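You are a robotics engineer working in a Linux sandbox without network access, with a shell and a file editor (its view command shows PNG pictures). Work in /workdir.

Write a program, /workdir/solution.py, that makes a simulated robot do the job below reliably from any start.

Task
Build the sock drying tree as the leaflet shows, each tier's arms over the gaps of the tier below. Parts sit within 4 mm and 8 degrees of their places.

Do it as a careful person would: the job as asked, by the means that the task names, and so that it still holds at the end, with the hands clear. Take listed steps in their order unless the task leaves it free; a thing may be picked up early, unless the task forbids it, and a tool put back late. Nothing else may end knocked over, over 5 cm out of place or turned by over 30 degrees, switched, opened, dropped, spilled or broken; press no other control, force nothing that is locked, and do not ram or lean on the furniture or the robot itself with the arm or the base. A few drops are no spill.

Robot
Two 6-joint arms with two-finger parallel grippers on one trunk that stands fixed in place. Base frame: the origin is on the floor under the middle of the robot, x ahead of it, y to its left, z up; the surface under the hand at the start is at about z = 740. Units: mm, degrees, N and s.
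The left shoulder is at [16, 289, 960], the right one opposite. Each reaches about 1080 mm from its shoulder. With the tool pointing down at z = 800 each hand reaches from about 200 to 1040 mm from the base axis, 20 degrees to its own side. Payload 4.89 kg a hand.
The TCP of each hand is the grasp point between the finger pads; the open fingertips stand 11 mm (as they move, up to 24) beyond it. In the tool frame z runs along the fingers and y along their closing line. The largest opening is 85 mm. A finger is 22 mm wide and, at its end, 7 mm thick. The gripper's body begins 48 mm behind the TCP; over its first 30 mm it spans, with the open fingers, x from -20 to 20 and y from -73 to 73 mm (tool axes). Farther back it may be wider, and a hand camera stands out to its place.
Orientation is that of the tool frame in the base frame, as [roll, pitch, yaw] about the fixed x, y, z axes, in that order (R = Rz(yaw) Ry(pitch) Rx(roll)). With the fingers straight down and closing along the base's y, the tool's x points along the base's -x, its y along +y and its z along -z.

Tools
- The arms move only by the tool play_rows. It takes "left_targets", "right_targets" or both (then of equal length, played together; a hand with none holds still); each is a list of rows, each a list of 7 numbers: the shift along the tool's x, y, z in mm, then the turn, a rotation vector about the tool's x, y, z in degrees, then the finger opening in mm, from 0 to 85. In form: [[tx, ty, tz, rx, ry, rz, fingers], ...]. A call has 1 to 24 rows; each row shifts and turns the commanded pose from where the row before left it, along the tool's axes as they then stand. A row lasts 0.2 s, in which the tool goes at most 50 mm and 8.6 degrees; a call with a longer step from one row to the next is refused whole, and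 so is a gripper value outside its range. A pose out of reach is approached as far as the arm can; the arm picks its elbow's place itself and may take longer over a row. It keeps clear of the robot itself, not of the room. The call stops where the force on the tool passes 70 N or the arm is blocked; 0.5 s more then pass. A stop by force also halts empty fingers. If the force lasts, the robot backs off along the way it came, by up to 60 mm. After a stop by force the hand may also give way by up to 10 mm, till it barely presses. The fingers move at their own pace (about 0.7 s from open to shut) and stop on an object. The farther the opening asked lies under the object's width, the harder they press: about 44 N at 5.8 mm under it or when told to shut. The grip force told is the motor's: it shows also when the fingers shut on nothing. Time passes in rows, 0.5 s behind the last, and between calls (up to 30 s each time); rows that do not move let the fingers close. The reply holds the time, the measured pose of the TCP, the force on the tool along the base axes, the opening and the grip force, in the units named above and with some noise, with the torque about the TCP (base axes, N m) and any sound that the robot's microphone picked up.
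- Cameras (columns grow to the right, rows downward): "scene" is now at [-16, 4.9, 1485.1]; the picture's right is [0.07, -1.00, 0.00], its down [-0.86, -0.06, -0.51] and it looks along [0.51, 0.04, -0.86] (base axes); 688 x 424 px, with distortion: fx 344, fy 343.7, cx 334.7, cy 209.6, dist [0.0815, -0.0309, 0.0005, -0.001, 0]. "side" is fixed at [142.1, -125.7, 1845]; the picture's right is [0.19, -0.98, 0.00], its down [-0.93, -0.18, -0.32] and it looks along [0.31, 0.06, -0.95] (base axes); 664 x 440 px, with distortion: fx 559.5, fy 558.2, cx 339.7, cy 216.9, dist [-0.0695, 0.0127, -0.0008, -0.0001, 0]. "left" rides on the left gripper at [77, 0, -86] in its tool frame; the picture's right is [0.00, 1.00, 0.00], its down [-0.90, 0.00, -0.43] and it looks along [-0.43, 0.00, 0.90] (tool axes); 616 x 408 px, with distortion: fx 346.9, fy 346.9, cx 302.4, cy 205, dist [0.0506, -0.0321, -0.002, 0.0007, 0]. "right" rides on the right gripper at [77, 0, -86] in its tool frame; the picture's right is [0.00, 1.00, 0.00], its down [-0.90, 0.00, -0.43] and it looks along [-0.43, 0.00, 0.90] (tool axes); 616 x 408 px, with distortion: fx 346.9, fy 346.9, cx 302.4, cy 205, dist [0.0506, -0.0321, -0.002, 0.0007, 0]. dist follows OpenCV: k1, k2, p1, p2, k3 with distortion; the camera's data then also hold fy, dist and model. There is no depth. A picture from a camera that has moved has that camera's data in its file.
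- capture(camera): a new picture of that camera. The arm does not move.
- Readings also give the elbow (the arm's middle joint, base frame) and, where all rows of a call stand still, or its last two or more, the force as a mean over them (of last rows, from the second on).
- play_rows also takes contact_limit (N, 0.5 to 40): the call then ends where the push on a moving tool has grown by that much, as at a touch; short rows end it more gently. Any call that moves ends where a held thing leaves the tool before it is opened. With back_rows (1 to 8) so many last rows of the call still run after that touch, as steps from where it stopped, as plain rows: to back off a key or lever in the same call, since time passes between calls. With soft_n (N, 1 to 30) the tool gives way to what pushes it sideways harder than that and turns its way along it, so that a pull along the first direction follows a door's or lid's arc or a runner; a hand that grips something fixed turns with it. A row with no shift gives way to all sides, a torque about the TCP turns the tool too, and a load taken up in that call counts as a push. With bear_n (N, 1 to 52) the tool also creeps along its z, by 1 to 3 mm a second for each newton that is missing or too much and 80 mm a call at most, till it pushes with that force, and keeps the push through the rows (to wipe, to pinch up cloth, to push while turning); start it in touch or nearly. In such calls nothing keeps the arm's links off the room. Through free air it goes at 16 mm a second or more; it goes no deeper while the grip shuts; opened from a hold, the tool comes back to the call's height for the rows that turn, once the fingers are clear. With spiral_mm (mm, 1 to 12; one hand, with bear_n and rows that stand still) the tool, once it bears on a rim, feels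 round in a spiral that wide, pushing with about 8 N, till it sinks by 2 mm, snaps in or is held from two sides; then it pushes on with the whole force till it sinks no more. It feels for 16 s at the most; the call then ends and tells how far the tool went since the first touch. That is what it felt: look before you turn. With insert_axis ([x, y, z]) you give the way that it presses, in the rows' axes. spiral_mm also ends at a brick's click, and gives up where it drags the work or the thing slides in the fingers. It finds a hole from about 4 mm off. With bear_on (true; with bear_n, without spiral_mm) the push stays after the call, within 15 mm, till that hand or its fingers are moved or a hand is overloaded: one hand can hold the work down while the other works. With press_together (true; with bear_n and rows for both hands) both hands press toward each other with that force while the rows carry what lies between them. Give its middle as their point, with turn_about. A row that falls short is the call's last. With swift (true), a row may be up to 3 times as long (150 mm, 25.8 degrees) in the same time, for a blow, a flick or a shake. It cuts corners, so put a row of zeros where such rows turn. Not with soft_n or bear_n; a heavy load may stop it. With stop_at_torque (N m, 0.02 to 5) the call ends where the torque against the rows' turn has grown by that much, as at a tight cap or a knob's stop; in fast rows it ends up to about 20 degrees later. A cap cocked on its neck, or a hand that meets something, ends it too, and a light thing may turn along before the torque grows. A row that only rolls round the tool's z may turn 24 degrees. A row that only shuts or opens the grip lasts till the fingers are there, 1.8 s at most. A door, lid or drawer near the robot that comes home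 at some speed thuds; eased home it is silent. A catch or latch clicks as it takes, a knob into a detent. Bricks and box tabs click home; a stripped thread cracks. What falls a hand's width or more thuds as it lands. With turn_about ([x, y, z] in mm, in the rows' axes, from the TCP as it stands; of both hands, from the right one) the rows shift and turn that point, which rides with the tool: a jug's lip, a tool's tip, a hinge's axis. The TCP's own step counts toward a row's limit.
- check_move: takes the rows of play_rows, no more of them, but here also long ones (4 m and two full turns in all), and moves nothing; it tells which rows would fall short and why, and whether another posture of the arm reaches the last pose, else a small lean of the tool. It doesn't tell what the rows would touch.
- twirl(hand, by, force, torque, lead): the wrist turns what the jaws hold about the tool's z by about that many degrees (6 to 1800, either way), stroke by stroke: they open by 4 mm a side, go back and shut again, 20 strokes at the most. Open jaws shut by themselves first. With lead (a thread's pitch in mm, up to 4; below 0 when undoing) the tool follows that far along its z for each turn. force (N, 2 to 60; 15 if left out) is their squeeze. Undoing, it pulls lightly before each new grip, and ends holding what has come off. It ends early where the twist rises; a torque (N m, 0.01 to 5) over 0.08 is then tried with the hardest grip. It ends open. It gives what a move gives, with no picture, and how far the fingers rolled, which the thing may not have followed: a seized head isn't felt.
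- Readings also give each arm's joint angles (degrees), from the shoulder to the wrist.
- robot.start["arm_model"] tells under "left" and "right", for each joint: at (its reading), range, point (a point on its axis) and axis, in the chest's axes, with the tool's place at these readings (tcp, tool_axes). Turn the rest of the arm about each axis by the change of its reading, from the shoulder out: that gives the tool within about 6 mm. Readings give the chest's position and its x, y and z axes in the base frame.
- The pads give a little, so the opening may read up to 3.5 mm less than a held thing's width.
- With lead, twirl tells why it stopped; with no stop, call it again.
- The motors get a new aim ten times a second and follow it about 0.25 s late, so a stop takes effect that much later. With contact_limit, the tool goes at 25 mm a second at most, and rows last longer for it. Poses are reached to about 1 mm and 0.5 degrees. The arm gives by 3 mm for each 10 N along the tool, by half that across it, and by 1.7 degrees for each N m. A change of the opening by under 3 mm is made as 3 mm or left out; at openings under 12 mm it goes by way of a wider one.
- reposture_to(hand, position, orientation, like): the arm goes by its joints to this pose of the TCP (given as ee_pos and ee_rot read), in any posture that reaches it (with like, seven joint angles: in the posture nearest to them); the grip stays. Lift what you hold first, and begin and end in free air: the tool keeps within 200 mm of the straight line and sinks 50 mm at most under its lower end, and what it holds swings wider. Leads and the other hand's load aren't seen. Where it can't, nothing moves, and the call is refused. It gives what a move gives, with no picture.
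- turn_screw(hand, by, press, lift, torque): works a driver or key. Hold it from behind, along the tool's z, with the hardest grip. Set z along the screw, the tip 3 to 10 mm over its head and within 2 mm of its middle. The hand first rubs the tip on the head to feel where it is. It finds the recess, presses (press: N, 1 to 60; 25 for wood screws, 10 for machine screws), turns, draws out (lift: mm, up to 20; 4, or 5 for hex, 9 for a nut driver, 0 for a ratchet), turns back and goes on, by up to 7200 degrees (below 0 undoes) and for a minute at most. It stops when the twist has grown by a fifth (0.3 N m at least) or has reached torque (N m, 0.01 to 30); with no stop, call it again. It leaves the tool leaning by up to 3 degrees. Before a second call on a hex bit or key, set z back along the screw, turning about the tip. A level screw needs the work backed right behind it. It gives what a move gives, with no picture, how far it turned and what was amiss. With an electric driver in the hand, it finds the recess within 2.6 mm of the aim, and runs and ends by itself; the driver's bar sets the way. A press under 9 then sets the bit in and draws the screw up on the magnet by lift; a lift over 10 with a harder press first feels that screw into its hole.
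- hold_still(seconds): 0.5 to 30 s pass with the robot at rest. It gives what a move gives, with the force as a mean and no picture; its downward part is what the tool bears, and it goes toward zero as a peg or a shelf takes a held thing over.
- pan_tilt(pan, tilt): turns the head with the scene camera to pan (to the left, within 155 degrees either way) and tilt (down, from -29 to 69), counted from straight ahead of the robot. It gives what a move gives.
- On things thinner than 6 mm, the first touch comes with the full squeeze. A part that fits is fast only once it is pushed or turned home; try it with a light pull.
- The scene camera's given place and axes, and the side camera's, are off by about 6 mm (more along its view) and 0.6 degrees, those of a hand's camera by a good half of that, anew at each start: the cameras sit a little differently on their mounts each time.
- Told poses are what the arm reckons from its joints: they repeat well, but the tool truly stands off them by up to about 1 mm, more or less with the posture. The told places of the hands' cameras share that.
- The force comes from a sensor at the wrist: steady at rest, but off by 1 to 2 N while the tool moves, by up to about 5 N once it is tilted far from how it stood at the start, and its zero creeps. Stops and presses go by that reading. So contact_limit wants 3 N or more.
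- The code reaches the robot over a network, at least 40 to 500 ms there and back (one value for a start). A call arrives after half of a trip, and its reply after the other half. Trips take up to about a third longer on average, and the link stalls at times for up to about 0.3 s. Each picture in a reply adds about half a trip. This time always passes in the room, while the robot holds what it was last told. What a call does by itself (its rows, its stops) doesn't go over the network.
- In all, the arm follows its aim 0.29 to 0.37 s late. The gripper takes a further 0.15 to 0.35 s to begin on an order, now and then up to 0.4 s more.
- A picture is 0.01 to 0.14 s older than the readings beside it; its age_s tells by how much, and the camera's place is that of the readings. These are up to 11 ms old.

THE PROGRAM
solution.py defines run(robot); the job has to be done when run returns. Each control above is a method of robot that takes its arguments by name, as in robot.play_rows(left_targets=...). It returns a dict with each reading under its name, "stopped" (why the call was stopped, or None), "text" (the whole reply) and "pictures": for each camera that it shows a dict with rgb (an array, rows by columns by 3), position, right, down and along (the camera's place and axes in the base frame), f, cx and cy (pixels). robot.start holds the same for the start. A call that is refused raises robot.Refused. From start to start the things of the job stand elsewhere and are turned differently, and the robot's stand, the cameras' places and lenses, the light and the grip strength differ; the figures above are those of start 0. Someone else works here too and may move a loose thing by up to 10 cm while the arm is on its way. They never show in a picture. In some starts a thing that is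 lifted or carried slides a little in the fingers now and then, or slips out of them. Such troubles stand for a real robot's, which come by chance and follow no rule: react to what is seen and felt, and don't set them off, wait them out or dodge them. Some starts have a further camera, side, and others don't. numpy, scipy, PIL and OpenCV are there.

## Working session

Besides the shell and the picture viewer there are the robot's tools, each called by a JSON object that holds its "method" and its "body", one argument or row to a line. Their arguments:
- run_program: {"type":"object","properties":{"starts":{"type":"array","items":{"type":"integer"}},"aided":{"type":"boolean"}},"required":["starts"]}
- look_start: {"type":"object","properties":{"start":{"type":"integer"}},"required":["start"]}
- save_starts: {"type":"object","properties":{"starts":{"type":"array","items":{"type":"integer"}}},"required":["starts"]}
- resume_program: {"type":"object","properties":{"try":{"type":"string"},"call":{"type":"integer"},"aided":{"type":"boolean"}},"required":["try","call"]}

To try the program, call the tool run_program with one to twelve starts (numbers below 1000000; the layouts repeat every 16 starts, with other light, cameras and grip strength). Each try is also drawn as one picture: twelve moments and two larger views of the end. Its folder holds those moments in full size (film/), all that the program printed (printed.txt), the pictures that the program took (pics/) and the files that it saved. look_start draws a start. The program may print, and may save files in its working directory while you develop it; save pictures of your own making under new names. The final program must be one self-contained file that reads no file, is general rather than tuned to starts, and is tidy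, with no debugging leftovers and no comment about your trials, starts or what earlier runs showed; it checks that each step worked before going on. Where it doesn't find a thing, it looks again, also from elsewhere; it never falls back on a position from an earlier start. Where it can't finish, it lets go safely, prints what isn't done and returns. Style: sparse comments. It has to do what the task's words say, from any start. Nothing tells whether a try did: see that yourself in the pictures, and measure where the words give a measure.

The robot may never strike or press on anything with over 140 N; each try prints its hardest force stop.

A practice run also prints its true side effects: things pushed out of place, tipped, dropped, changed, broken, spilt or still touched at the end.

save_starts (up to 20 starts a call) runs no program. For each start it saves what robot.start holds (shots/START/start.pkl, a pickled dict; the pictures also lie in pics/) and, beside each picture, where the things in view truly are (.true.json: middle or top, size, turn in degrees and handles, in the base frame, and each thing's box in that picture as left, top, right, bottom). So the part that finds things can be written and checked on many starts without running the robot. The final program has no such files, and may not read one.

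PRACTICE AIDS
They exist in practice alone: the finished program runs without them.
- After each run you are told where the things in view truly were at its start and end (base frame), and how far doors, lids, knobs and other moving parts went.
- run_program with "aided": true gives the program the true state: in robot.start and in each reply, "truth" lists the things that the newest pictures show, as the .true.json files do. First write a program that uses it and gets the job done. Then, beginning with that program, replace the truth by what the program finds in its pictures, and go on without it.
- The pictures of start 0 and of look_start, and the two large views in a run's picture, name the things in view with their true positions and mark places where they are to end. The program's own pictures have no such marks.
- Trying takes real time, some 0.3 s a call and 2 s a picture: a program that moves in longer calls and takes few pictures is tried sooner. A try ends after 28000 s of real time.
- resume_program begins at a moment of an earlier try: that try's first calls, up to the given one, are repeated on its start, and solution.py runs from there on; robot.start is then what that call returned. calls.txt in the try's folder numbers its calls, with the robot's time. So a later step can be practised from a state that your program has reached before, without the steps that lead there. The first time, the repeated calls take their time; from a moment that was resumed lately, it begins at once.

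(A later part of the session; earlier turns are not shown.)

```bash
cd /workdir/dev; cat c_motion.py
```

```text
# ---------------------------------------------------------------- hands

SLACK = np.array([4, 4, 3, 4, 4, 9])


class Trouble(Exception):
    """A step did not work; the part is looked for and tried again."""


def blend(A, B, s):
    return pose(A[:3, 3] + s * (B[:3, 3] - A[:3, 3]), A[:3, :3] @ rotation(s * rotvec(A[:3, :3].T @ B[:3, :3])))


def twist(A, B):
    return np.linalg.norm(rotvec(A[:3, :3].T @ B[:3, :3]))


def line(A, B, step=35.0, swing=7.5):
    count = int(max(distance(A, B) / step, twist(A, B) / swing)) + 1
    return [blend(A, B, (k + 1) / count) for k in range(count)]


def shifted(T, way):
    return pose(way) @ T


def raised(T, height):
    return shifted(T, height * Z)


def upward(tool):
    """The way up that leaves a part midway between the open fingers."""
    return unit(Z - tool[2, 1] * tool[:3, 1])


class Hand:
    def __init__(self, robot, name):
        self.robot, self.name = robot, name
        self.side = 1 if name == 'left' else -1
        model = robot.start['arm_model'][name]
        self.used = [i for i, axis in enumerate(model['axis']) if any(axis)]
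        chest = pose(robot.start['chest position'], np.array(robot.start['chest axes']).T)
        self.home = np.array(model['at'])[self.used]
        self.limits = np.array(model['range'])[self.used]
        self.hinges = apply(chest, model['point'])[self.used]
        self.axes = unit(np.array(model['axis'])[self.used] @ chest[:3, :3].T)
        self.home_tool = chest @ frame(model['tcp'], model['tool_axes'][2], model['tool_axes'][0])
        self.read(robot.start)
        self.aim, self.opening = self.pose, min(self.width, 85.0)
        self.lens = inverse(self.pose) @ View(robot.start['pictures'][name]).told
        self.mount, self.balance = np.eye(4), np.ones(3)
        self.load = None
        self.wall = -np.inf

    def read(self, reply):
        def value(key):
            return np.array(reply[f'{self.name}_{key}'], float)

        self.pose = pose(value('ee_pos'), Rotation.from_euler('xyz', value('ee_rot'), degrees=True).as_matrix())
        self.joints = value('joint angles')[self.used]
        self.width = float(value('grip_width'))
        self.force = value('mean force' if f'{self.name}_mean force' in reply else 'contact_force')

    def forward(self, joints):
        """Tool pose, joint points and joint axes at these joint angles."""
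        T, points, axes = np.eye(4), [], []
        for hinge, axis, R in zip(self.hinges, self.axes, rotation(self.axes * (joints - self.home)[:, None])):
            points.append(apply(T, hinge))
            axes.append(T[:3, :3] @ axis)
            T = T @ pose(hinge - R @ hinge, R)
        return T @ self.home_tool, np.array(points), np.array(axes)

    def solve(self, T):
        """Joint angles that reach T in the starting posture with the wrist off the wall, or None."""
        joints = self.home.copy()
        for _ in range(40):
            now, points, axes = self.forward(joints)
            pointing = now[:3, 2]
            miss = np.r_[(T[:3, 3] - now[:3, 3]) / 300, T[:3, 2] - pointing]
            if abs(miss).max() < 1e-3:
                break
            J = np.c_[np.cross(axes, now[:3, 3] - points) / 300, np.cross(axes, pointing)][:5].T
            step = np.degrees(np.linalg.solve(J.T @ J + 1e-4 * np.eye(5), J.T @ miss))
            joints[:5] += step / max(1, abs(step).max() / 20)
        else:
            return None
        joints[5] = wrap(joints[5] + rotvec(T[:3, :3] @ now[:3, :3].T) @ axes[5])
        fits = (joints > self.limits[:, 0] + SLACK).all() and (joints < self.limits[:, 1] - SLACK).all()
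        return joints if fits and 15 < joints[4] < 165 and points[3:, 1].min() > self.wall else None

    def bend(self, T):
        joints = self.solve(T)
        return np.inf if joints is None else joints[2]

    def swing(self, A, B):
        """A straight way from A to B on which the wrist turns the way round that its joints allow."""
        first, last = self.solve(A), self.solve(B)
        first = self.joints if first is None else first
        knots = [A] + [pose(A[:3, 3] + s * (B[:3, 3] - A[:3, 3]), self.forward(first + s * (last - first))[0][:3, :3])
                       for s in (0.25, 0.5, 0.75) if twist(A, B) > 30 or abs(last - first).max() > 90] + [B]
        return [T for a, b in zip(knots, knots[1:]) for T in line(a, b)]

    def rows(self, path):
        steps = [inverse(a) @ b for a, b in zip([self.aim] + path, path)]
        return [[*map(float, D[:3, 3]), *map(float, rotvec(D[:3, :3])), float(self.opening)] for D in steps]

    def can_follow(self, path):
        knots = [path[i] for i in np.unique(np.linspace(0, len(path) - 1, 24).round().astype(int))]
        try:
            return 'short' not in self.robot.check_move(**{f'{self.name}_targets': self.rows(knots)})['text']
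        except self.robot.Refused:
            return False

    def play(self, path, **options):
        """Follows the poses; returns why it stopped early, or None."""
        while path:
            count = int(np.ceil(len(path) / np.ceil(len(path) / 24)))
            part, path = path[:count], path[count:]
            try:
                reply = self.robot.play_rows(**{f'{self.name}_targets': self.rows(part)}, **options)
            except self.robot.Refused as refusal:
                raise Trouble(f'a move of the {self.name} hand was refused: {refusal}') from refusal
            self.read(reply)
            self.aim = self.pose if reply['stopped'] else part[-1]
            if reply['stopped']:
                return reply['stopped']
        return None

    def refresh(self):
        self.read(self.robot.hold_still(seconds=0.5))

    def is_empty(self):
        return self.width < self.load.width - 4

    def check_load(self):
        if self.load and self.is_empty():
            raise Trouble(f'the {self.load.shape.name} slipped out')

    def follow(self, path):
        """Moves through free air and checks the arrival and the load."""
        goal = path[-1]
        for _ in range(3):
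            stopped = self.play(path + [goal])
            self.check_load()
            if stopped:
                raise Trouble(f'the {self.name} hand was stopped: {stopped}')
            if distance(self.pose, goal) < 1.5 and twist(self.pose, goal) < 0.9:
                return
            self.aim = self.pose
            if distance(self.pose, goal) > 25:
                break
            path = line(self.pose, goal, 10)
        if distance(self.pose, goal) > 4:
            raise Trouble(f'the {self.name} hand fell short')

    def move(self, goal, step=35.0):
        self.follow(line(self.aim, goal, step))

    def grip(self, opening):
        self.opening = opening
        self.play([self.aim] * 3)

    def solids(self):
        held = [(self.load.shape, self.pose @ self.load.grip)] if self.load else []
        return [(gripper(self.width), self.pose)] + held


class Load:
    """A part in the fingers: where it was taken from, and its pose in the tool's frame."""

    def __init__(self, shape, source, tool, width):
        self.shape, self.source, self.width = shape, source, width
        self.grip = inverse(tool) @ source
        self.tries = 0
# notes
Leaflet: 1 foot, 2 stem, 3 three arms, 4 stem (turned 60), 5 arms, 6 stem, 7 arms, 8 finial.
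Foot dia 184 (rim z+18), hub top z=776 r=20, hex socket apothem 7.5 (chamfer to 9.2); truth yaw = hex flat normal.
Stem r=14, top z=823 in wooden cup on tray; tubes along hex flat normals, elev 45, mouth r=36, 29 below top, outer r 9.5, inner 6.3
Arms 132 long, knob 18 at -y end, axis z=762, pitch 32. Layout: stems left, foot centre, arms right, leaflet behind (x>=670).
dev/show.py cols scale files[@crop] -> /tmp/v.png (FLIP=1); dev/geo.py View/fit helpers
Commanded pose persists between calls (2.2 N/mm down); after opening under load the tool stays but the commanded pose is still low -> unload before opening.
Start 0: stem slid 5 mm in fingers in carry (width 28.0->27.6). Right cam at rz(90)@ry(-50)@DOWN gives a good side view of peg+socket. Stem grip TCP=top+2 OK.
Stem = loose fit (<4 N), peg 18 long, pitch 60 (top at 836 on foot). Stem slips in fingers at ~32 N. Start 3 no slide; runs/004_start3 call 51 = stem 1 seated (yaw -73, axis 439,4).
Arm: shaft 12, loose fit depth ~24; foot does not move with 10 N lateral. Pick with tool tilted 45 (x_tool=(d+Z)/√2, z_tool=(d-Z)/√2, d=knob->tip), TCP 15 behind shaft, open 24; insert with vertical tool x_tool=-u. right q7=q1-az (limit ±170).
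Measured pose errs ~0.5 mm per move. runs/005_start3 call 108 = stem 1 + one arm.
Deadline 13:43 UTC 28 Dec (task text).
```

```bash
cd /workdir/dev; sed -n 262,312p d_task.py; cat b_find.py
```

```text
        return spots

    def find(self, shape):
        """Renews the list of loose parts of this shape: strays first, then the stored ones."""
        order = -1 if shape is ARM else 1
        for spot in self.likely_spots(shape):
            found = self.inspect(shape, spot)
            if found:
                found.sort(key=lambda T: (self.finder.stored(shape, T) is not None, order * T[0, 3]))
                self.loose[shape] = found
                return
        raise Trouble(f'no loose {shape.name} is to be seen')

    # ------------------------------------------------------------ picking up

    def grasps(self, hand, shape, T):
        """Tool poses that hold the part with the fingers off its support, best first."""
        axis, point = T[:3, 2], apply(T, HOLD_AT[shape] * Z)
        away = unit((point - hand.hinges[0]) * (1, 1, 0))
        if abs(axis[2]) > 0.9:
            radials = [T[:3, :3] @ heading(a) for a in range(0, 360, 60 if shape is STEM else 30)]
        else:
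            radials = [rotation(axis * roll) @ unit(Z - axis[2] * axis) for roll in (0, 9, -9, 18, -18)]
        floor = lowest(shape, T) - (0 if self.finder.stored(shape, T) is None else 8)
        fingers = gripper(OPENING[shape]).corners()
        options = []
        for slant in SLANTS[shape]:
            c, s = np.cos(np.radians(slant)), np.sin(np.radians(slant))
            for radial, flip in ((r, f) for r in radials for f in (1, -1)[:1 + bool(slant)]):
                back = c * axis + s * radial
                tool = frame(point + GRIP_BACK[shape] * back, -back, flip * (c * radial - s * axis))
                lack = max(0.0, floor + 1.5 - apply(tool, fingers)[:, 2].min()) / max(back[2], 0.1)
                if back[2] < 0.55 or GRIP_BACK[shape] + lack > 24.5:
                    continue
                cost = slant + 70 * abs(tool[2, 1]) + 5 * lack + self.whim(6)
                cost += 0.08 * angle_between(tool[:3, 0], -away) if axis[2] > 0.9 else 16 * (flip < 0)
                options.append((cost, shifted(tool, lack * back)))
        return [tool for _, tool in sorted(options, key=lambda option: option[0])]

    def way_out(self, T):
        in_socket = T[2, 3] > self.table + 30 and np.linalg.norm(T[:2, 3] - self.foot[:2]) < 55 and T[2, 2] > 0.5
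        return T[:3, 2] if in_socket else Z

    def can_grasp(self, hand, shape, part, grasp):
        down = [shifted(grasp, height * upward(grasp)) for height in (60, 40, 25, 15, 7, 0)]
        if any(hand.bend(T) > 157 for T in (grasp, down[0], raised(grasp, 120), raised(grasp, 180))):
            return False
        return not self.touches(gripper(OPENING[shape]).surface(3), down, 0.5, self.standing())

    def plans(self, step):
        """Hand, part, grasp and the tool pose before the socket. Last come grasps that only serve to


# ---------------------------------------------------------------- spotting parts

TABLE_BOX = ((150, -650), (850, 650))


class Plan:
    """A picture redrawn as the level plane at height z, seen from above."""

    def __init__(self, view, z, cell, box=TABLE_BOX):
        self.z, self.cell, self.low = z, cell, np.array(box[0], float)
        xs, ys = (np.arange(a, b, cell) for a, b in zip(*box))
        points = np.stack([*np.meshgrid(xs, ys, indexing='ij'), np.full((len(xs), len(ys)), z)], -1)
        self.uv = view.pixels(points).astype(np.float32)
        self.seen = view.shows(self.uv) & ((points - view.eye) @ view.pose[:3, 2] > 0)

    def of(self, image):
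        return cv2.remap(image, self.uv, None, cv2.INTER_LINEAR) * self.seen

    def beside(self, image, way):
        """The image as it is that far off each place."""
        move = np.c_[np.eye(2), -way[1::-1] / self.cell]
        return cv2.warpAffine(image, move, image.shape[1::-1], borderMode=cv2.BORDER_REPLICATE)

    def step(self, image, inner, outer):
        """How far the image falls from the inner offset to the outer one, at most 1."""
        return np.clip((self.beside(image, inner) - self.beside(image, outer)) / 0.35, -0.3, 1)

    def ring(self, image, inner, outer, sector=None):
        n = int(outer / self.cell) + 1
        x, y = np.mgrid[-n:n + 1, -n:n + 1] * self.cell
        kernel = (np.hypot(x, y) >= inner) & (np.hypot(x, y) <= outer)
        if sector is not None:
            kernel &= abs(wrap(np.degrees(np.arctan2(y, x)) - sector)) < 23
        return cv2.filter2D(image, -1, np.float32(kernel / kernel.sum()), borderType=cv2.BORDER_CONSTANT)

    def along(self, image, angle, length):
        n = int(length / 2 / self.cell)
        kernel = np.zeros((2 * n + 1, 2 * n + 1), np.float32)
        np.add.at(kernel, tuple(np.rint(n + np.outer(heading(angle)[:2], np.linspace(-n, n, 6 * n))).astype(int)), 1)
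        return cv2.filter2D(np.float32(image), -1, kernel / kernel.sum(), borderType=cv2.BORDER_CONSTANT)

    def peaks(self, score, least, apart, most=12):
        score, found = score.copy(), []
        while len(found) < most and score.max() > least:
            i, j = np.unravel_index(score.argmax(), score.shape)
            found.append((np.r_[self.low + self.cell * np.array([i, j]), self.z], (i, j)))
            cv2.circle(score, (int(j), int(i)), int(apart / self.cell), 0, -1)
        return found


def table_edge(view, table, foot):
    """The y at which the wooden top ends on the right; a wall with fittings stands beyond it."""
    plan = Plan(view, table, 4.0, ((foot[0] - 100, foot[1] - 850), (foot[0] + 450, foot[1] - 430)))
    yellow = plan.of(view.level[..., 0] - view.level[..., 2])
    step = np.convolve(np.median(yellow[:, 6:] - yellow[:, :-6], 0), np.ones(5) / 5, 'same')
    return plan.low[1] + plan.cell * (step.argmax() + 3) if step.max() > 0.08 else foot[1] - 560


def spot_leaflet(view, table, foot):
    """The middle of the leaflet's lower edge behind the foot, with x pointing away from its face."""
    plan = Plan(view, table, 4.0, (foot[:2] + (60, -420), foot[:2] + (520, 420)))
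    blue = plan.of(view.level[..., 2] * 2 - view.level[..., 0])
    best, found = 0.0, pose((foot[0] + 250, foot[1], table))
    for angle in range(-24, 25, 3):
        behind, before = (plan.beside(blue, side * heading(angle)) for side in (8, -8))
        score = plan.along(np.clip(behind - before, -0.1, 0.25), angle + 90, 420)
        if score.max() > max(best, 0.1):
            best, found = score.max(), pose(plan.peaks(score, 0, 0, 1)[0][0]) @ turn(Z, angle)
    return found


def spot_foot(view, table):
    """Pale discs of the foot's size, best first."""
    plan = Plan(view, table + 18, 3.0)
    blue = plan.of(view.level[..., 2] * 2 - view.level[..., 0])
    steps = [(plan.ring(blue, 80, 89, a) - plan.ring(blue, 96, 106, a))
             * (plan.ring(np.float32(plan.seen), 80, 106, a) > 0.99) for a in range(0, 360, 45)]
    score = np.clip(steps, -0.3, 0.3).mean(0) / 0.3 * plan.ring(plan.of(view.tints['white']), 30, 85)
    return [pose((*p[:2], table + HUB_HEIGHT)) for p, _ in plan.peaks(score, 0.2, 100, 3)]


def white_balance(view, foot):
    """Channel gains that make the foot's dish white."""
    dish = apply(foot, [55 * heading(a) - 28 * Z for a in range(0, 360, 10)])
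    white = np.median(sample(view.rgb, view.pixels(dish)), 0)
    return white.mean() / white


def spot_green(view, z, box):
    plan = Plan(view, z, 2.5, box)
    green = plan.of(view.tints['green'])
    return [pose(p) for p, _ in plan.peaks(plan.ring(green, 0, 30) - 0.5 * plan.ring(green, 55, 70), 0.25, 50)]


def wood_plan(view, z, box):
    """A plan with its wooden places and their yellowness, which falls at shadows and at other things."""
    plan = Plan(view, z, 2.0, box)
    yellow = np.log(np.maximum(cv2.GaussianBlur(view.rgb[..., 0] - view.rgb[..., 2], (0, 0), 0.6), 0) + 12)
    wood = plan.of(view.tints['wood']) * cv2.erode(np.uint8(plan.seen), np.ones((15, 15)))
    return plan, wood, cv2.GaussianBlur(plan.of(yellow), (0, 0), 0.7)


def spot_knobs(view, z, box):
    """Round wooden things of the finial's size, best first."""
    plan, wood, yellow = wood_plan(view, z, box)
    rim = [np.max([plan.step(yellow, 8 * heading(a), r * heading(a)) for r in (15, 19, 24)], 0) for a in range(0, 360, 30)]
    score = np.sort(rim, 0)[:10].mean(0) * plan.ring(wood, 0, 12) ** 2
    return [pose(p) for p, _ in plan.peaks(score, 0.3, 28, 6)]


def spot_bars(view, z, box):
    """Wooden bars of an arm's size, best first: their middles, with z along them."""
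    plan, wood, yellow = wood_plan(view, z, box)
    best, angles = np.zeros_like(wood), np.zeros_like(wood)
    for angle in range(0, 180, 2):
        ridge = wood * np.minimum(*(plan.step(yellow, 0 * X, side * heading(angle + 90)) for side in (-8, 8)))
        ahead = plan.along(ridge, angle, 44)
        thirds = [plan.beside(ahead, s * heading(angle)) for s in (-90, -44, 0, 44, 90)]
        score = np.mean(thirds[1:4], 0) - 0.3 * np.maximum(np.maximum(thirds[0], thirds[4]), 0)
        angles[score > best] = angle
        best = np.maximum(best, score)
    bars = []
    while len(bars) < 12 and best.max() > 0.4:
        middle, (i, j) = plan.peaks(best, 0, 0, 1)[0]
        bars.append(frame(middle, heading(angles[i, j]), Z))
        ends = [np.array([j, i]) + side * heading(angles[i, j])[1::-1] * 100 / plan.cell for side in (-1, 1)]
        cv2.line(best, *(tuple(map(int, end)) for end in ends), 0, 9)
    return bars


# ---------------------------------------------------------------- loose parts

GOOD_FIT = 0.55
HOLD_AT = {STEM: 48.0, ARM: 42.0, FINIAL: 20.0}
MIDDLE = {STEM: 28.0, ARM: 42.0, FINIAL: 20.0}
STORED_AT = {STEM: 23.0, ARM: 22.0, FINIAL: 17.7}


def middle(shape, T):
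    return apply(T, MIDDLE[shape] * Z)


def lowest(shape, T):
    return apply(T, shape.edges[:, 0])[:, 2].min()


def end_for_end(T):
    return T @ pose(2 * MIDDLE[ARM] * Z) @ turn(X, 180)


def green_rests(views, centre, count=6):
    """Unlike poses about the centre in which a stem lies on green in all views."""
    points = STEM.edges[STEM.crease | (STEM.edges[:, 0, 2] < -16), 0][::5] - MIDDLE[STEM] * Z
    turns = Rotation.from_quat(RANDOM.normal(size=(6000, 4))).as_matrix()
    places = centre + RANDOM.normal(size=(6000, 3)) * (4, 4, 6)
    for play in (1.0, 0.7, 0.5, 0.0):
        moved = points @ turns.transpose(0, 2, 1) + places[:, None]
        order = np.argsort(-sum(sample(view.tints['green'], view.pixels(moved)).mean(1) for view in views))
        turns, places = (np.concatenate([a[order[:200]]] * 15) for a in (turns, places))
        turns[200:] = rotation(RANDOM.normal(size=(2800, 3)) * 10 * play) @ turns[200:]
        places[200:] += RANDOM.normal(size=(2800, 3)) * 4 * play
    rests, thirds = [], rotation(np.outer((0, 120, 240), Z))
    for R, p in zip(turns[:200], places):
        if all(np.linalg.norm(rotvec(T[:3, :3].T @ R @ thirds), axis=1).min() > 25 for T in rests):
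            rests.append(pose(p, R) @ pose(-MIDDLE[STEM] * Z))
    return rests[:count]


class Finder:
    """Finds loose parts, stored or astray, in pictures."""

    def __init__(self, table, tree):
        self.table, self.tree = table, tree

    def marks(self, view, shape, box=TABLE_BOX):
        spot, height = {STEM: (spot_green, 45), ARM: (spot_bars, 20), FINIAL: (spot_knobs, 30)}[shape]
        return [T for T in spot(view, self.table + height, box) if not self.is_tree(view, T[:3, 3])]

    def is_tree(self, view, point):
        """Whether it is the tree that shows at the point's place in the picture."""
        ray = point + np.outer(np.arange(15, 330, 4), unit(view.eye - point))
        return any(shape.contains(apply(inverse(T), ray), 2).any() for shape, T in self.tree[1:])

    def stored(self, shape, T):
        """T set true at the height of its rack or cup if it is nearly so, else None."""
        axis = unit(T[:3, 2] * (1, 1, 0)) if shape is ARM else Z
        true = frame(middle(shape, T) - MIDDLE[shape] * axis, axis, T[:3, 0] + 1e-6 * T[:3, 1])
        rise = self.table + STORED_AT[shape] - true[2, 3]
        return pose(rise * Z) @ true if abs(rise) < 3 and angle_between(axis, T[:3, 2]) < 3 else None

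    def rests(self, views, shape, mark):
        """Poses in which a part at the mark may rest, the likeliest first, with the tilt that each allows."""
        def at(height, R):
            eye = views[0].eye
            p = eye + (mark[:3, 3] - eye) * (self.table + height - eye[2]) / (mark[2, 3] - eye[2])
            return pose(p, R[:3, :3]) @ pose(-MIDDLE[shape] * Z)

        if shape is ARM:
            yield at(20, mark), 4
            yield at(14, mark), 9
            yield at(30, mark), 14
            return
        for yaw in range(0, 120 if shape is STEM else 1, 30):
            yield at(STORED_AT[shape] + MIDDLE[shape], turn(Z, yaw)), 1.5
        if shape is STEM:
            for T in green_rests(views, middle(STEM, at(30, mark))):
                yield T, 6
        else:
            for yaw in range(0, 360, 45):
                yield at(17, turn(Z, yaw) @ turn(Y, 88)), 6
            yield at(14, turn(X, 180)), 3

    def fit(self, views, shape, T, spread, about, along):
        """Fits the part near T. An arm must also show its ends, which are sought `along` mm to both sides."""
        cupped = shape is not ARM and self.stored(shape, T) is not None
        model, cups = (FINIAL_IN_CUP, 0) if cupped and shape is FINIAL else (shape, cupped)
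        trials = [Guess(model, T, spread, about) for _ in range(2)]
        search(views, trials[1], self.tree + [(CUP, T)] * cups, 600)
        for trial in trials:
            refine(views, [trial], self.tree + [(CUP, trial.pose)] * cups)
        guess = max(trials, key=lambda g: g.fit)
        if shape is not ARM or guess.fit < GOOD_FIT:
            return guess
        trials = [search(views, Guess(ARM_ENDS, P, (0.3, 0.3, along, 0.1, 0.1, 0.1), P), self.tree, 150)
                  for P in (guess.pose, end_for_end(guess.pose))]
        ends = best_fit(views, trials, self.tree, slack=(0.3, 0.05), reaches=(2, 1.5))
        guess = Guess(ARM, ends.pose, np.minimum(spread, 2), about)
        refine(views, [guess], self.tree)
        guess.fit = min(guess.fit, ends.fit + 0.14)
        return guess

    def best_at(self, views, shape, mark):
        best = None
        for T, tilt in self.rests(views, shape, mark):
            centre = middle(shape, T)
            spread = (3, 3, 7, tilt, tilt, 2) if shape is ARM else (4, 4, 4, tilt, tilt, 14)
            guess = self.fit(views, shape, T, spread, frame(centre, views[0].eye - centre, X), 8.0)
            best = guess if best is None or guess.fit > best.fit else best
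            if best.fit > (0.65 if shape is FINIAL else 0.76):
                break
        return best

    def parts(self, views, shape, marks):
        """Poses of the parts at these marks that both views show whole."""
        found = []
        for guess in sorted((self.best_at(views, shape, mark) for mark in marks), key=lambda g: -g.fit):
            points = apply(guess.pose, shape.edges[::10, 0])
            whole = all(view.shows(view.pixels(points)).all() for view in views)
            known = any(other.contains(apply(inverse(T), points), 1).mean() > 0.3
                        for other, T in self.tree + [(shape, T) for T in found])
            if guess.fit > GOOD_FIT + 0.05 and whole and not known:
                true = self.stored(shape, guess.pose)
                found.append(guess.pose if true is None else true)
        return found[:1] if shape is FINIAL else found

    def again(self, view, shape, T):
        """The part's pose from close by, or None if it is no longer at T."""
        spread = (3, 3, 0.8, 0.5, 0.5, 7 if shape is STEM else 1.5)
        guess = self.fit([view], shape, T, spread, pose(apply(T, HOLD_AT[shape] * Z)), 1.5)
        if guess.fit < GOOD_FIT or guess.pose[:3, 2] @ T[:3, 2] < 0:
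            return None
        return guess.pose if shape is STEM else frame(guess.pose[:3, 3], guess.pose[:3, 2], T[:3, 0])
```

```bash
cd /workdir/dev; cat a_vision.py
```

```text
"""Builds the sock drying tree: foot, three stems with three arms each, finial.

Parts are located by fitting edge models to pictures of the hand cameras. Poses are 4x4 matrices
in the base frame; units are mm, degrees and N.
"""
from contextlib import suppress
from copy import copy

import cv2
import numpy as np
from scipy.spatial.transform import Rotation

X, Y, Z = np.eye(3)
RANDOM = np.random.default_rng(0)


# ---------------------------------------------------------------- geometry

def unit(v):
    v = np.asarray(v, float)
    return v / (np.linalg.norm(v, axis=-1, keepdims=True) + 1e-12)


def pose(p=(0, 0, 0), R=np.eye(3)):
    T = np.eye(4)
    T[:3, :3], T[:3, 3] = R, p
    return T


def rotation(vector):
    return Rotation.from_rotvec(vector, degrees=True).as_matrix()


def rotvec(R):
    return Rotation.from_matrix(R).as_rotvec(degrees=True)


def turn(axis, angle):
    return pose(R=rotation(np.asarray(axis, float) * angle))


def frame(p, z, x):
    z = unit(z)
    y = unit(np.cross(z, x))
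    return pose(p, np.c_[np.cross(y, z), y, z])


def inverse(T):
    return pose(-T[:3, :3].T @ T[:3, 3], T[:3, :3].T)


def apply(T, points):
    return np.asarray(points) @ T[:3, :3].T + T[:3, 3]


def heading(angle):
    return np.array([np.cos(np.radians(angle)), np.sin(np.radians(angle)), 0.0])


def bearing(v):
    return np.degrees(np.arctan2(v[1], v[0]))


def wrap(angle, period=360.0):
    return (angle + period / 2) % period - period / 2


def angle_between(a, b):
    return np.degrees(np.arccos(np.clip(unit(a) @ unit(b), -1, 1)))


def distance(A, B):
    return np.linalg.norm(A[:3, 3] - B[:3, 3])


def nudged(T, step, about):
    """T after a shift and turn (6 numbers) given in the frame `about`."""
    return about @ pose(step[:3], rotation(step[3:])) @ inverse(about) @ T


# ---------------------------------------------------------------- shapes

class Shape:
    """A part made of turned bodies: its solid, and edge samples with the normals of both faces."""

    def __init__(self, name, tint):
        self.name, self.tint = name, tint
        self.bodies = []
        self.edges = np.zeros((0, 4, 3))
        self.crease = np.zeros(0, bool)
        self.solid = np.zeros(0, bool)
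        self.size = 0.0

    def turned(self, profile, at=np.eye(4), sides=48, creases=(), hole=False, gap=2.0, bore=-np.inf):
        """Adds the (radius, height) profile revolved about the z axis of `at`."""
        profile = np.array(profile, float)
        run = np.diff(profile, axis=0)
        normal = unit(np.c_[run[:, 1], -run[:, 0]])
        pitch = 360 / sides
        stretch = 1 / np.cos(np.radians(pitch / 2))
        rows = []
        for j, (r, h) in enumerate(profile[:-1]):
            def face(i, angle):
                return normal[i, 0] * heading(angle) + normal[i, 1] * Z

            if j and r and run[j - 1, 0] * run[j, 1] > run[j - 1, 1] * run[j, 0]:
                count = max(12, int(2 * np.pi * r / gap))
                for angle in (np.arange(count) + 0.5) * 360 / count:
                    flat = angle - wrap(angle, pitch) if sides < 12 else angle
                    point = r / np.cos(np.radians(angle - flat)) * heading(angle) + h * Z
                    rows.append(([point, heading(flat + 90), face(j - 1, flat), face(j, flat)], j in creases))
            count = int(np.linalg.norm(run[j]) / gap) if run[j, 1] and not hole else 0
            for angle in np.arange(sides) * pitch:
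                out = stretch * heading(angle + pitch / 2)
                for s in (np.arange(count) + 0.5) / max(count, 1):
                    point = (r + s * run[j, 0]) * out + (h + s * run[j, 1]) * Z
                    along = unit(run[j, 0] * out + run[j, 1] * Z)
                    rows.append(([point, along, face(j, angle), face(j, angle + pitch)], False))
        edges = np.array([row[0] for row in rows]) @ at[:3, :3].T
        edges[:, 0] += at[:3, 3]
        self.edges = np.concatenate([self.edges, edges])
        self.size = np.linalg.norm(self.edges[:, 0], axis=1).max() + 3
        self.crease = np.r_[self.crease, [row[1] for row in rows]]
        self.solid = np.r_[self.solid, [not hole] * len(rows)]
        if not hole:
            wall = profile[profile[:, 0] > 0]
            self.bodies.append((inverse(at), np.maximum.accumulate(wall[:, 1]), wall[:, 0], bore))
        return self

    def without(self, low, high):
        """The same part with no edge samples between these heights."""
        rest = copy(self)
        keep = (self.edges[:, 0, 2] < low) | (self.edges[:, 0, 2] > high)
        rest.edges, rest.crease, rest.solid = self.edges[keep], self.crease[keep], self.solid[keep]
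        return rest

    def contains(self, points, margin=0.0):
        inside = np.zeros(points.shape[:-1], bool)
        for local, heights, radii, bore in self.bodies:
            q = apply(local, points)
            r = np.hypot(q[..., 0], q[..., 1]) - margin
            near = (r < radii.max()) & (r + 2 * margin > bore)
            near &= (q[..., 2] > heights[0] - margin) & (q[..., 2] < heights[-1] + margin)
            inside[near] |= r[near] < np.interp(q[..., 2][near], heights, radii)
        return inside


class Boxes:
    def __init__(self, boxes):
        self.boxes = np.array(boxes, float)
        self.size = np.linalg.norm(abs(self.boxes).max(1), axis=1).max()

    def contains(self, points, margin=0.0):
        inside = np.zeros(points.shape[:-1], bool)
        for low, high in self.boxes:
            inside |= ((points > low - margin) & (points < high + margin)).all(-1)
        return inside

    def corners(self):
        return self.surface(1e3)

    def surface(self, gap=4.0):
        points = []
        for low, high in self.boxes:
            axes = [np.linspace(a, b, int((b - a) / gap) + 2) for a, b in zip(low, high)]
            grid = np.stack(np.meshgrid(*axes), -1).reshape(-1, 3)
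            points.append(grid[((grid == low) | (grid == high)).any(1)])
        return np.concatenate(points)


def fingertip(opening):
    """How far the fingertips stand beyond the TCP."""
    return np.interp(opening, [0, 15, 30, 45, 60, 75, 85], [24.4, 24.3, 23.5, 21.8, 19, 14.8, 11])


def gripper(opening):
    half, tip = opening / 2, fingertip(opening)
    boxes = [[(-20, -45, -80), (20, 45, -46)], [(-38, -38, -190), (38, 38, -76)],
             [(-60, -20, -108), (-36, 20, -66)], [(36, -16, -116), (100, 16, -88)]]
    for low, high in [[(-8, half, tip - 3), (8, half + 7, tip)],
                      [(-11, half, tip - 38), (11, half + 7, tip - 3)],
                      [(-8, half + 7, tip - 45), (8, half + 12, tip - 6)],
                      [(-15, half + 3, tip - 58), (15, half + 30, tip - 38)],
                      [(-19, 0, -70), (19, min(half + 50, 73), tip - 58)]]:
        boxes += [[low, high], [(low[0], -high[1], low[2]), (high[0], -low[1], high[2])]]
    return Boxes(boxes)


# A part's origin is the point that meets the mouth of its socket; z points out of the socket.
# The foot's origin is the mouth of its hub. x is normal to a flat of the hexagon.
HUB_HEIGHT = 36.0
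STEM_PITCH = 60.0
TUBES = [turn(Z, 120 * k) @ pose((36, 0, 31)) @ turn(Y, 45) for k in range(3)]
HEX_MOUTH = [(12, 0), (9.15, 0), (7.55, -1.6), (7.55, -6)]

FOOT = (Shape('foot', 'white')
        .turned([(20, -16), (20, 0), (0, 0)], creases=(1,), gap=3.0)
        .turned([(87, -36), (92, -18), (0, -18)], gap=4.0, bore=84)
        .turned(HEX_MOUTH, sides=6, creases=(2,), hole=True, gap=1.0))

SOCKET = Shape('socket', 'white').turned(HEX_MOUTH, sides=6, creases=(2,), hole=True, gap=0.7)

STEM = (Shape('stem', 'green')
        .turned([(0, 0), (14, 0), (14, STEM_PITCH), (0, STEM_PITCH)], creases=(2,))
        .turned([(0, -18), (6.3, -18), (7.2, -17), (7.2, 0), (0, 0)], sides=6)
        .turned(HEX_MOUTH, pose(STEM_PITCH * Z), sides=6, creases=(2,), hole=True, gap=1.5))
for tube in TUBES:
    STEM.turned([(9.5, -32), (9.5, 0), (0, 0)], tube, creases=(1,))
    STEM.turned([(9, 0), (7.7, 0), (6.25, -1.4), (6.25, -6)], tube, creases=(2,), hole=True)

ARM_PROFILE = [(0, -24), (5.2, -24), (6, -23.2), (6, 94), (9, 97.5), (9, 103), (6, 106.5), (0, 108)]
ARM = Shape('arm', 'wood').turned(ARM_PROFILE)
ARM_ENDS = Shape('arm', 'wood').turned(ARM_PROFILE, gap=0.8).without(-22, 93)

FINIAL_HEAD = [(14, 0), (14, 4), (9, 8), (13.5, 14), (15, 18), (15, 22), (12.8, 26.5), (9, 29), (0, 32)]
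FINIAL = Shape('finial', 'wood').turned([(0, -12), (6.4, -12), (7.2, -11), (7.2, 0), *FINIAL_HEAD])
CUP_PROFILE = [(19, -12), (19, 0), (0, 0)]
CUP = Shape('cup', 'wood').turned(CUP_PROFILE)
FINIAL_IN_CUP = Shape('finial', 'wood').turned([(0, 0), *FINIAL_HEAD]).turned(CUP_PROFILE)

LEAFLET = Boxes([[(0.36 * z - 20, -225, z), (210, 225, z + 56)] for z in range(0, 280, 56)])


# ---------------------------------------------------------------- pictures

def ramp(value, low, high):
    return np.clip((value - low) / (high - low), 0, 1)


def sample(image, uv):
    flat = uv.reshape(-1, 2).astype(np.float32)
    padded = np.concatenate([flat, np.zeros((-len(flat) % 512, 2), np.float32)]).reshape(-1, 512, 2)
    values = cv2.remap(image, padded, None, cv2.INTER_LINEAR, borderMode=cv2.BORDER_REPLICATE)
    return values.reshape((-1,) + image.shape[2:])[:len(flat)].reshape(uv.shape[:-1] + image.shape[2:])


class View:
    """One picture with its camera's pose and the things that may stand in front of the parts."""

    def __init__(self, picture, mount=np.eye(4), balance=(1, 1, 1), screens=()):
        self.told = frame(picture['position'], picture['along'], picture['right'])
        self.pose = self.told @ mount
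        self.focal = np.array([picture['f'], picture.get('fy', picture['f'])])
        self.centre = np.array([picture['cx'], picture['cy']])
        self.dist = np.array(picture.get('dist', np.zeros(5)), float)
        self.screens = list(screens)
        self.rgb = cv2.GaussianBlur(picture['rgb'].astype(np.float32), (0, 0), 0.7) * np.float32(balance)
        self.size = np.array(self.rgb.shape[1::-1])
        self.level = np.log(self.rgb + 25)
        self.vivid = self.rgb + 3 * cv2.GaussianBlur(self.rgb - self.rgb.mean(2, keepdims=True), (0, 0), 0.5)
        r, g, b = cv2.split(cv2.GaussianBlur(self.rgb, (0, 0), 0.8) + 4)
        self.tints = {
            'green': ramp((g - r) / g, 0.10, 0.22) * ramp((g - b) / g, 0.0, 0.08),
            'wood': ramp((r - b) / r, 0.14, 0.28) * ramp((r - g) / r, -0.02, 0.04) * ramp(r, 25, 50),
            'white': ramp(b / b.mean(), 0.9, 1.3)}

    @property
    def eye(self):
        return self.pose[:3, 3]

    def pixels(self, points):
        q = (points - self.eye) @ self.pose[:3, :3]
        x, y = (np.clip(q[..., i] / np.maximum(q[..., 2], 1), -1.7, 1.7) for i in (0, 1))
        k1, k2, p1, p2, k3 = self.dist
        r2 = np.minimum(x * x + y * y, 2.5)
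        k = 1 + r2 * (k1 + r2 * (k2 + r2 * k3))
        return self.centre + self.focal * np.stack([x * k + 2 * p1 * x * y + p2 * (r2 + 2 * x * x),
                                                    y * k + p1 * (r2 + 2 * y * y) + 2 * p2 * x * y], -1)

    def shows(self, uv, border=4):
        return ((uv > border) & (uv < self.size - 1 - border)).all(-1)

    def outline(self, shape, T, others=()):
        """Visible edge points, their outward normals in the picture, and which are silhouettes."""
        edges = shape.edges
        to_eye = apply(inverse(T), self.eye) - edges[:, 0]
        a, b = ((edges[:, i] * to_eye).sum(1) > 0 for i in (2, 3))
        keep = (a != b) | (a & b & shape.crease)
        edges, rim = edges[keep] @ T[:3, :3].T, ((a != b) & shape.solid)[keep]
        points = edges[:, 0] + T[:3, 3]
        uv = self.pixels(points)
        reach = unit(self.eye - points)[:, None] * np.geomspace(3, 260, 70)[:, None]
        before, behind = points[:, None] + reach, points[:, None] - reach
        before = np.where(((before - self.eye) @ self.pose[:3, 2] > 30)[..., None], before, before[:, :1])
        seen = self.shows(uv) & ~shape.contains(apply(inverse(T), before), -0.4).any(1)
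        for other, at in [*others, *self.screens]:
            margin = 1.0 if isinstance(other, Boxes) else -0.2
            seen[seen] = ~other.contains(apply(inverse(at), before[seen]), margin).any(1)
            if other is shape is ARM:
                seen[seen] = ~other.contains(apply(inverse(at), behind[seen]), 2.5).any(1)
        along = self.pixels(points + edges[:, 1]) - uv
        length = np.linalg.norm(along, axis=1)
        normals = unit(along)[:, ::-1] * (1, -1)
        normals *= np.sign(((self.pixels(points + edges[:, 2] + edges[:, 3]) - uv) * normals).sum(1) + 1e-9)[:, None]
        seen &= length > 0.3 * self.focal[0] / np.linalg.norm(points - self.eye, axis=1)
        return points[seen], normals[seen], rim[seen]

    def nearest_edges(self, uv, normals, reach):
        """Offset to the strongest edge along each normal, and a 0..1 measure of its strength."""
        steps = np.arange(-reach - 0.5, reach + 0.51, 0.5)
        line = uv[:, None] + steps[:, None] * normals[:, None]
        side = (normals[:, ::-1] * (1, -1))[:, None]
        colour = sum(sample(self.vivid, line + k * side) for k in (-1, 0, 1)) / 3
        slope = np.linalg.norm(colour[:, 2:] - colour[:, :-2], axis=2)
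        steps = steps[1:-1]
        peaks = (slope[:, 1:-1] >= slope[:, :-2]) & (slope[:, 1:-1] > slope[:, 2:])
        best = (slope[:, 1:-1] * peaks / (1 + (steps[1:-1] / reach * 1.5) ** 2)).argmax(1) + 1
        rows = np.arange(len(uv))
        before, top, after = (slope[rows, best + k] for k in (-1, 0, 1))
        offset = steps[best] + 0.25 * np.clip((after - before) / (2 * top - before - after + 1e-6), -1, 1)
        relative = top / (colour[rows, best + 1].mean(1) + 40)
        return offset, peaks.any(1) * relative ** 2 / (relative ** 2 + 0.06 ** 2)

    def likeness(self, tint, uv, normals, rim, width):
        """How much each pixel looks like an edge of a part of that tint, from 0 to 1."""
        inner, outer = uv - width * normals, uv + width * normals
        contrast = np.linalg.norm(sample(self.level, inner) - sample(self.level, outer), axis=-1)
        a, b = sample(self.tints[tint], inner), sample(self.tints[tint], outer)
        return np.where(rim, a * (1 - 0.3 * b), np.maximum(a, b)) * contrast / (contrast + 0.15) * self.shows(uv)


class Guess:
    """A part's supposed pose, and how far it may shift and turn along the axes of `about`."""

    def __init__(self, shape, T, spread, about=None):
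        self.shape, self.pose, self.spread = shape, T, np.array(spread, float)
        self.about = pose(T[:3, 3]) if about is None else about
        self.prior = T
        self.fit = 0.0
        self.support = 0

    def drift(self):
        D = inverse(self.about) @ self.pose @ inverse(self.prior) @ self.about
        return np.r_[D[:3, 3], rotvec(D[:3, :3])]

    def pivot(self):
        return pose(apply(self.pose @ inverse(self.prior), self.about[:3, 3]), self.about[:3, :3])


def in_front(guess, guesses, standing):
    return [(g.shape, g.pose) for g in guesses if g is not guess] + list(standing)


def search(views, guess, others=(), count=1500):
    """Moves the guess to the pose within its spread that matches the pictures best."""
    steps, spread = np.zeros((1, 6)), guess.spread.copy()
    about, start = guess.pivot(), guess.pose
    for width in (3.0, 2.2, 1.6, 1.1, 0.8):
        lead = nudged(start, steps[0], about)
        trials = steps[RANDOM.integers(len(steps), size=count)] + RANDOM.normal(size=(count, 6)) * spread
        trials[:len(steps)] = steps
        turns = rotation(trials[:, 3:]) @ rotation(steps[0, 3:]).T
        score, total = np.zeros(count), 1e-6
        for view in views:
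            points, normals, rim = view.outline(guess.shape, lead, others)
            if len(points) < 5:
                continue
            some = np.unique(np.linspace(0, len(points) - 1, 130).astype(int))
            local = apply(inverse(about), points[some]) - steps[0, :3]
            moved = apply(about, local @ turns.transpose(0, 2, 1) + trials[:, None, :3])
            pixels = max(1.3, width * view.focal[0] / np.linalg.norm(points.mean(0) - view.eye))
            score += len(points) * view.likeness(guess.shape.tint, view.pixels(moved), normals[some], rim[some],
                                                 pixels).mean(1)
            total += len(points)
        score = score / total - 0.003 * ((trials / guess.spread) ** 2).sum(1)
        steps = trials[np.argsort(-score)[:25]]
        spread *= 0.45
    guess.pose = nudged(start, steps[0], about)
    return guess


def twist_rows(gradient, points, about):
    R = about[:3, :3]
    return np.c_[gradient @ R, np.radians(np.cross(points - about[:3, 3], gradient)) @ R]


def refine(views, guesses, standing=(), slack=(0.6, 0.1), mount_slack=None, reaches=(4, 3, 2, 1.5, 1.5)):
    """Fits all guesses to all views at once. Each camera may be off by `slack` (mm, degrees), and
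    all of them together by `mount_slack`, whose share is returned. Shading makes a round part look
    slimmer, so each silhouette may also swell or shrink by some pixels."""
    pairs = [(i, j) for i in range(len(guesses)) for j in range(len(views))]
    spreads = np.concatenate([g.spread for g in guesses] + [np.repeat(slack, 3)] * len(views)
                             + [np.repeat(mount_slack or (1e-3, 1e-3), 3), np.full(len(pairs), 0.7)])
    offsets, swells = np.zeros((len(views) + 1, 6)), np.zeros(len(pairs))
    origins = [view.pose for view in views]
    for reach in reaches:
        blocks, misses, weights, owners = [np.zeros((0, len(spreads)))], [[]], [[]], [[]]
        for k, (i, j) in enumerate(pairs):
            guess, view = guesses[i], views[j]
            points, normals, rim = view.outline(guess.shape, guess.pose, in_front(guess, guesses, standing))
            if len(points) < 5:
                continue
            uv = view.pixels(points)
            miss, strength = view.nearest_edges(uv + swells[k] * rim[:, None] * normals, normals, reach)
            gradient = np.stack([((view.pixels(points + 0.1 * e) - uv) * normals).sum(1) / 0.1 for e in np.eye(3)], 1)
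            block = np.zeros((len(points), len(guesses) + len(offsets), 6))
            block[:, i] = twist_rows(gradient, points, guess.pivot())
            block[:, len(guesses) + j] = block[:, -1] = -twist_rows(gradient, points, view.pose)
            blocks.append(np.c_[block.reshape(len(points), -1), np.outer(rim, np.eye(len(pairs))[k])])
            misses.append(miss)
            weights.append(strength)
            owners.append([i] * len(points))
        J, miss, strength, owner = (np.concatenate(a) for a in (blocks, misses, weights, owners))
        state = np.concatenate([g.drift() for g in guesses] + [offsets.ravel(), swells])
        step = np.zeros(len(spreads))
        for scale in reach * np.array([0.6, 0.45, 0.35, 0.3]):
            w = strength / (1 + ((miss - J @ step) / scale) ** 2) ** 2 / 0.6 ** 2
            step = np.linalg.solve(J.T @ (J * w[:, None]) + np.diag(spreads ** -2.0),
                                   J.T @ (w * miss) - state / spreads ** 2)
        agrees = (abs(miss - J @ step) < 0.8) * strength
        swells += step[-len(pairs):]
        step = step[:-len(pairs)].reshape(-1, 6)
        for i, guess in enumerate(guesses):
            guess.pose = nudged(guess.pose, step[i], guess.pivot())
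            guess.support = int((owner == i).sum())
            guess.fit = agrees[owner == i].sum() / max(guess.support, 20)
        offsets += step[len(guesses):]
        for view, origin, offset in zip(views, origins, offsets[:-1] + offsets[-1]):
            view.pose = origin @ pose(offset[:3], rotation(offset[3:]))
    for view, origin in zip(views, origins):
        view.fitted, view.pose = view.pose, origin
    return pose(offsets[-1, :3], rotation(offsets[-1, 3:]))


def best_fit(views, rivals, standing=(), **options):
    for guess in rivals:
        refine(views, [guess], standing, **options)
    return max(rivals, key=lambda guess: guess.fit)
```

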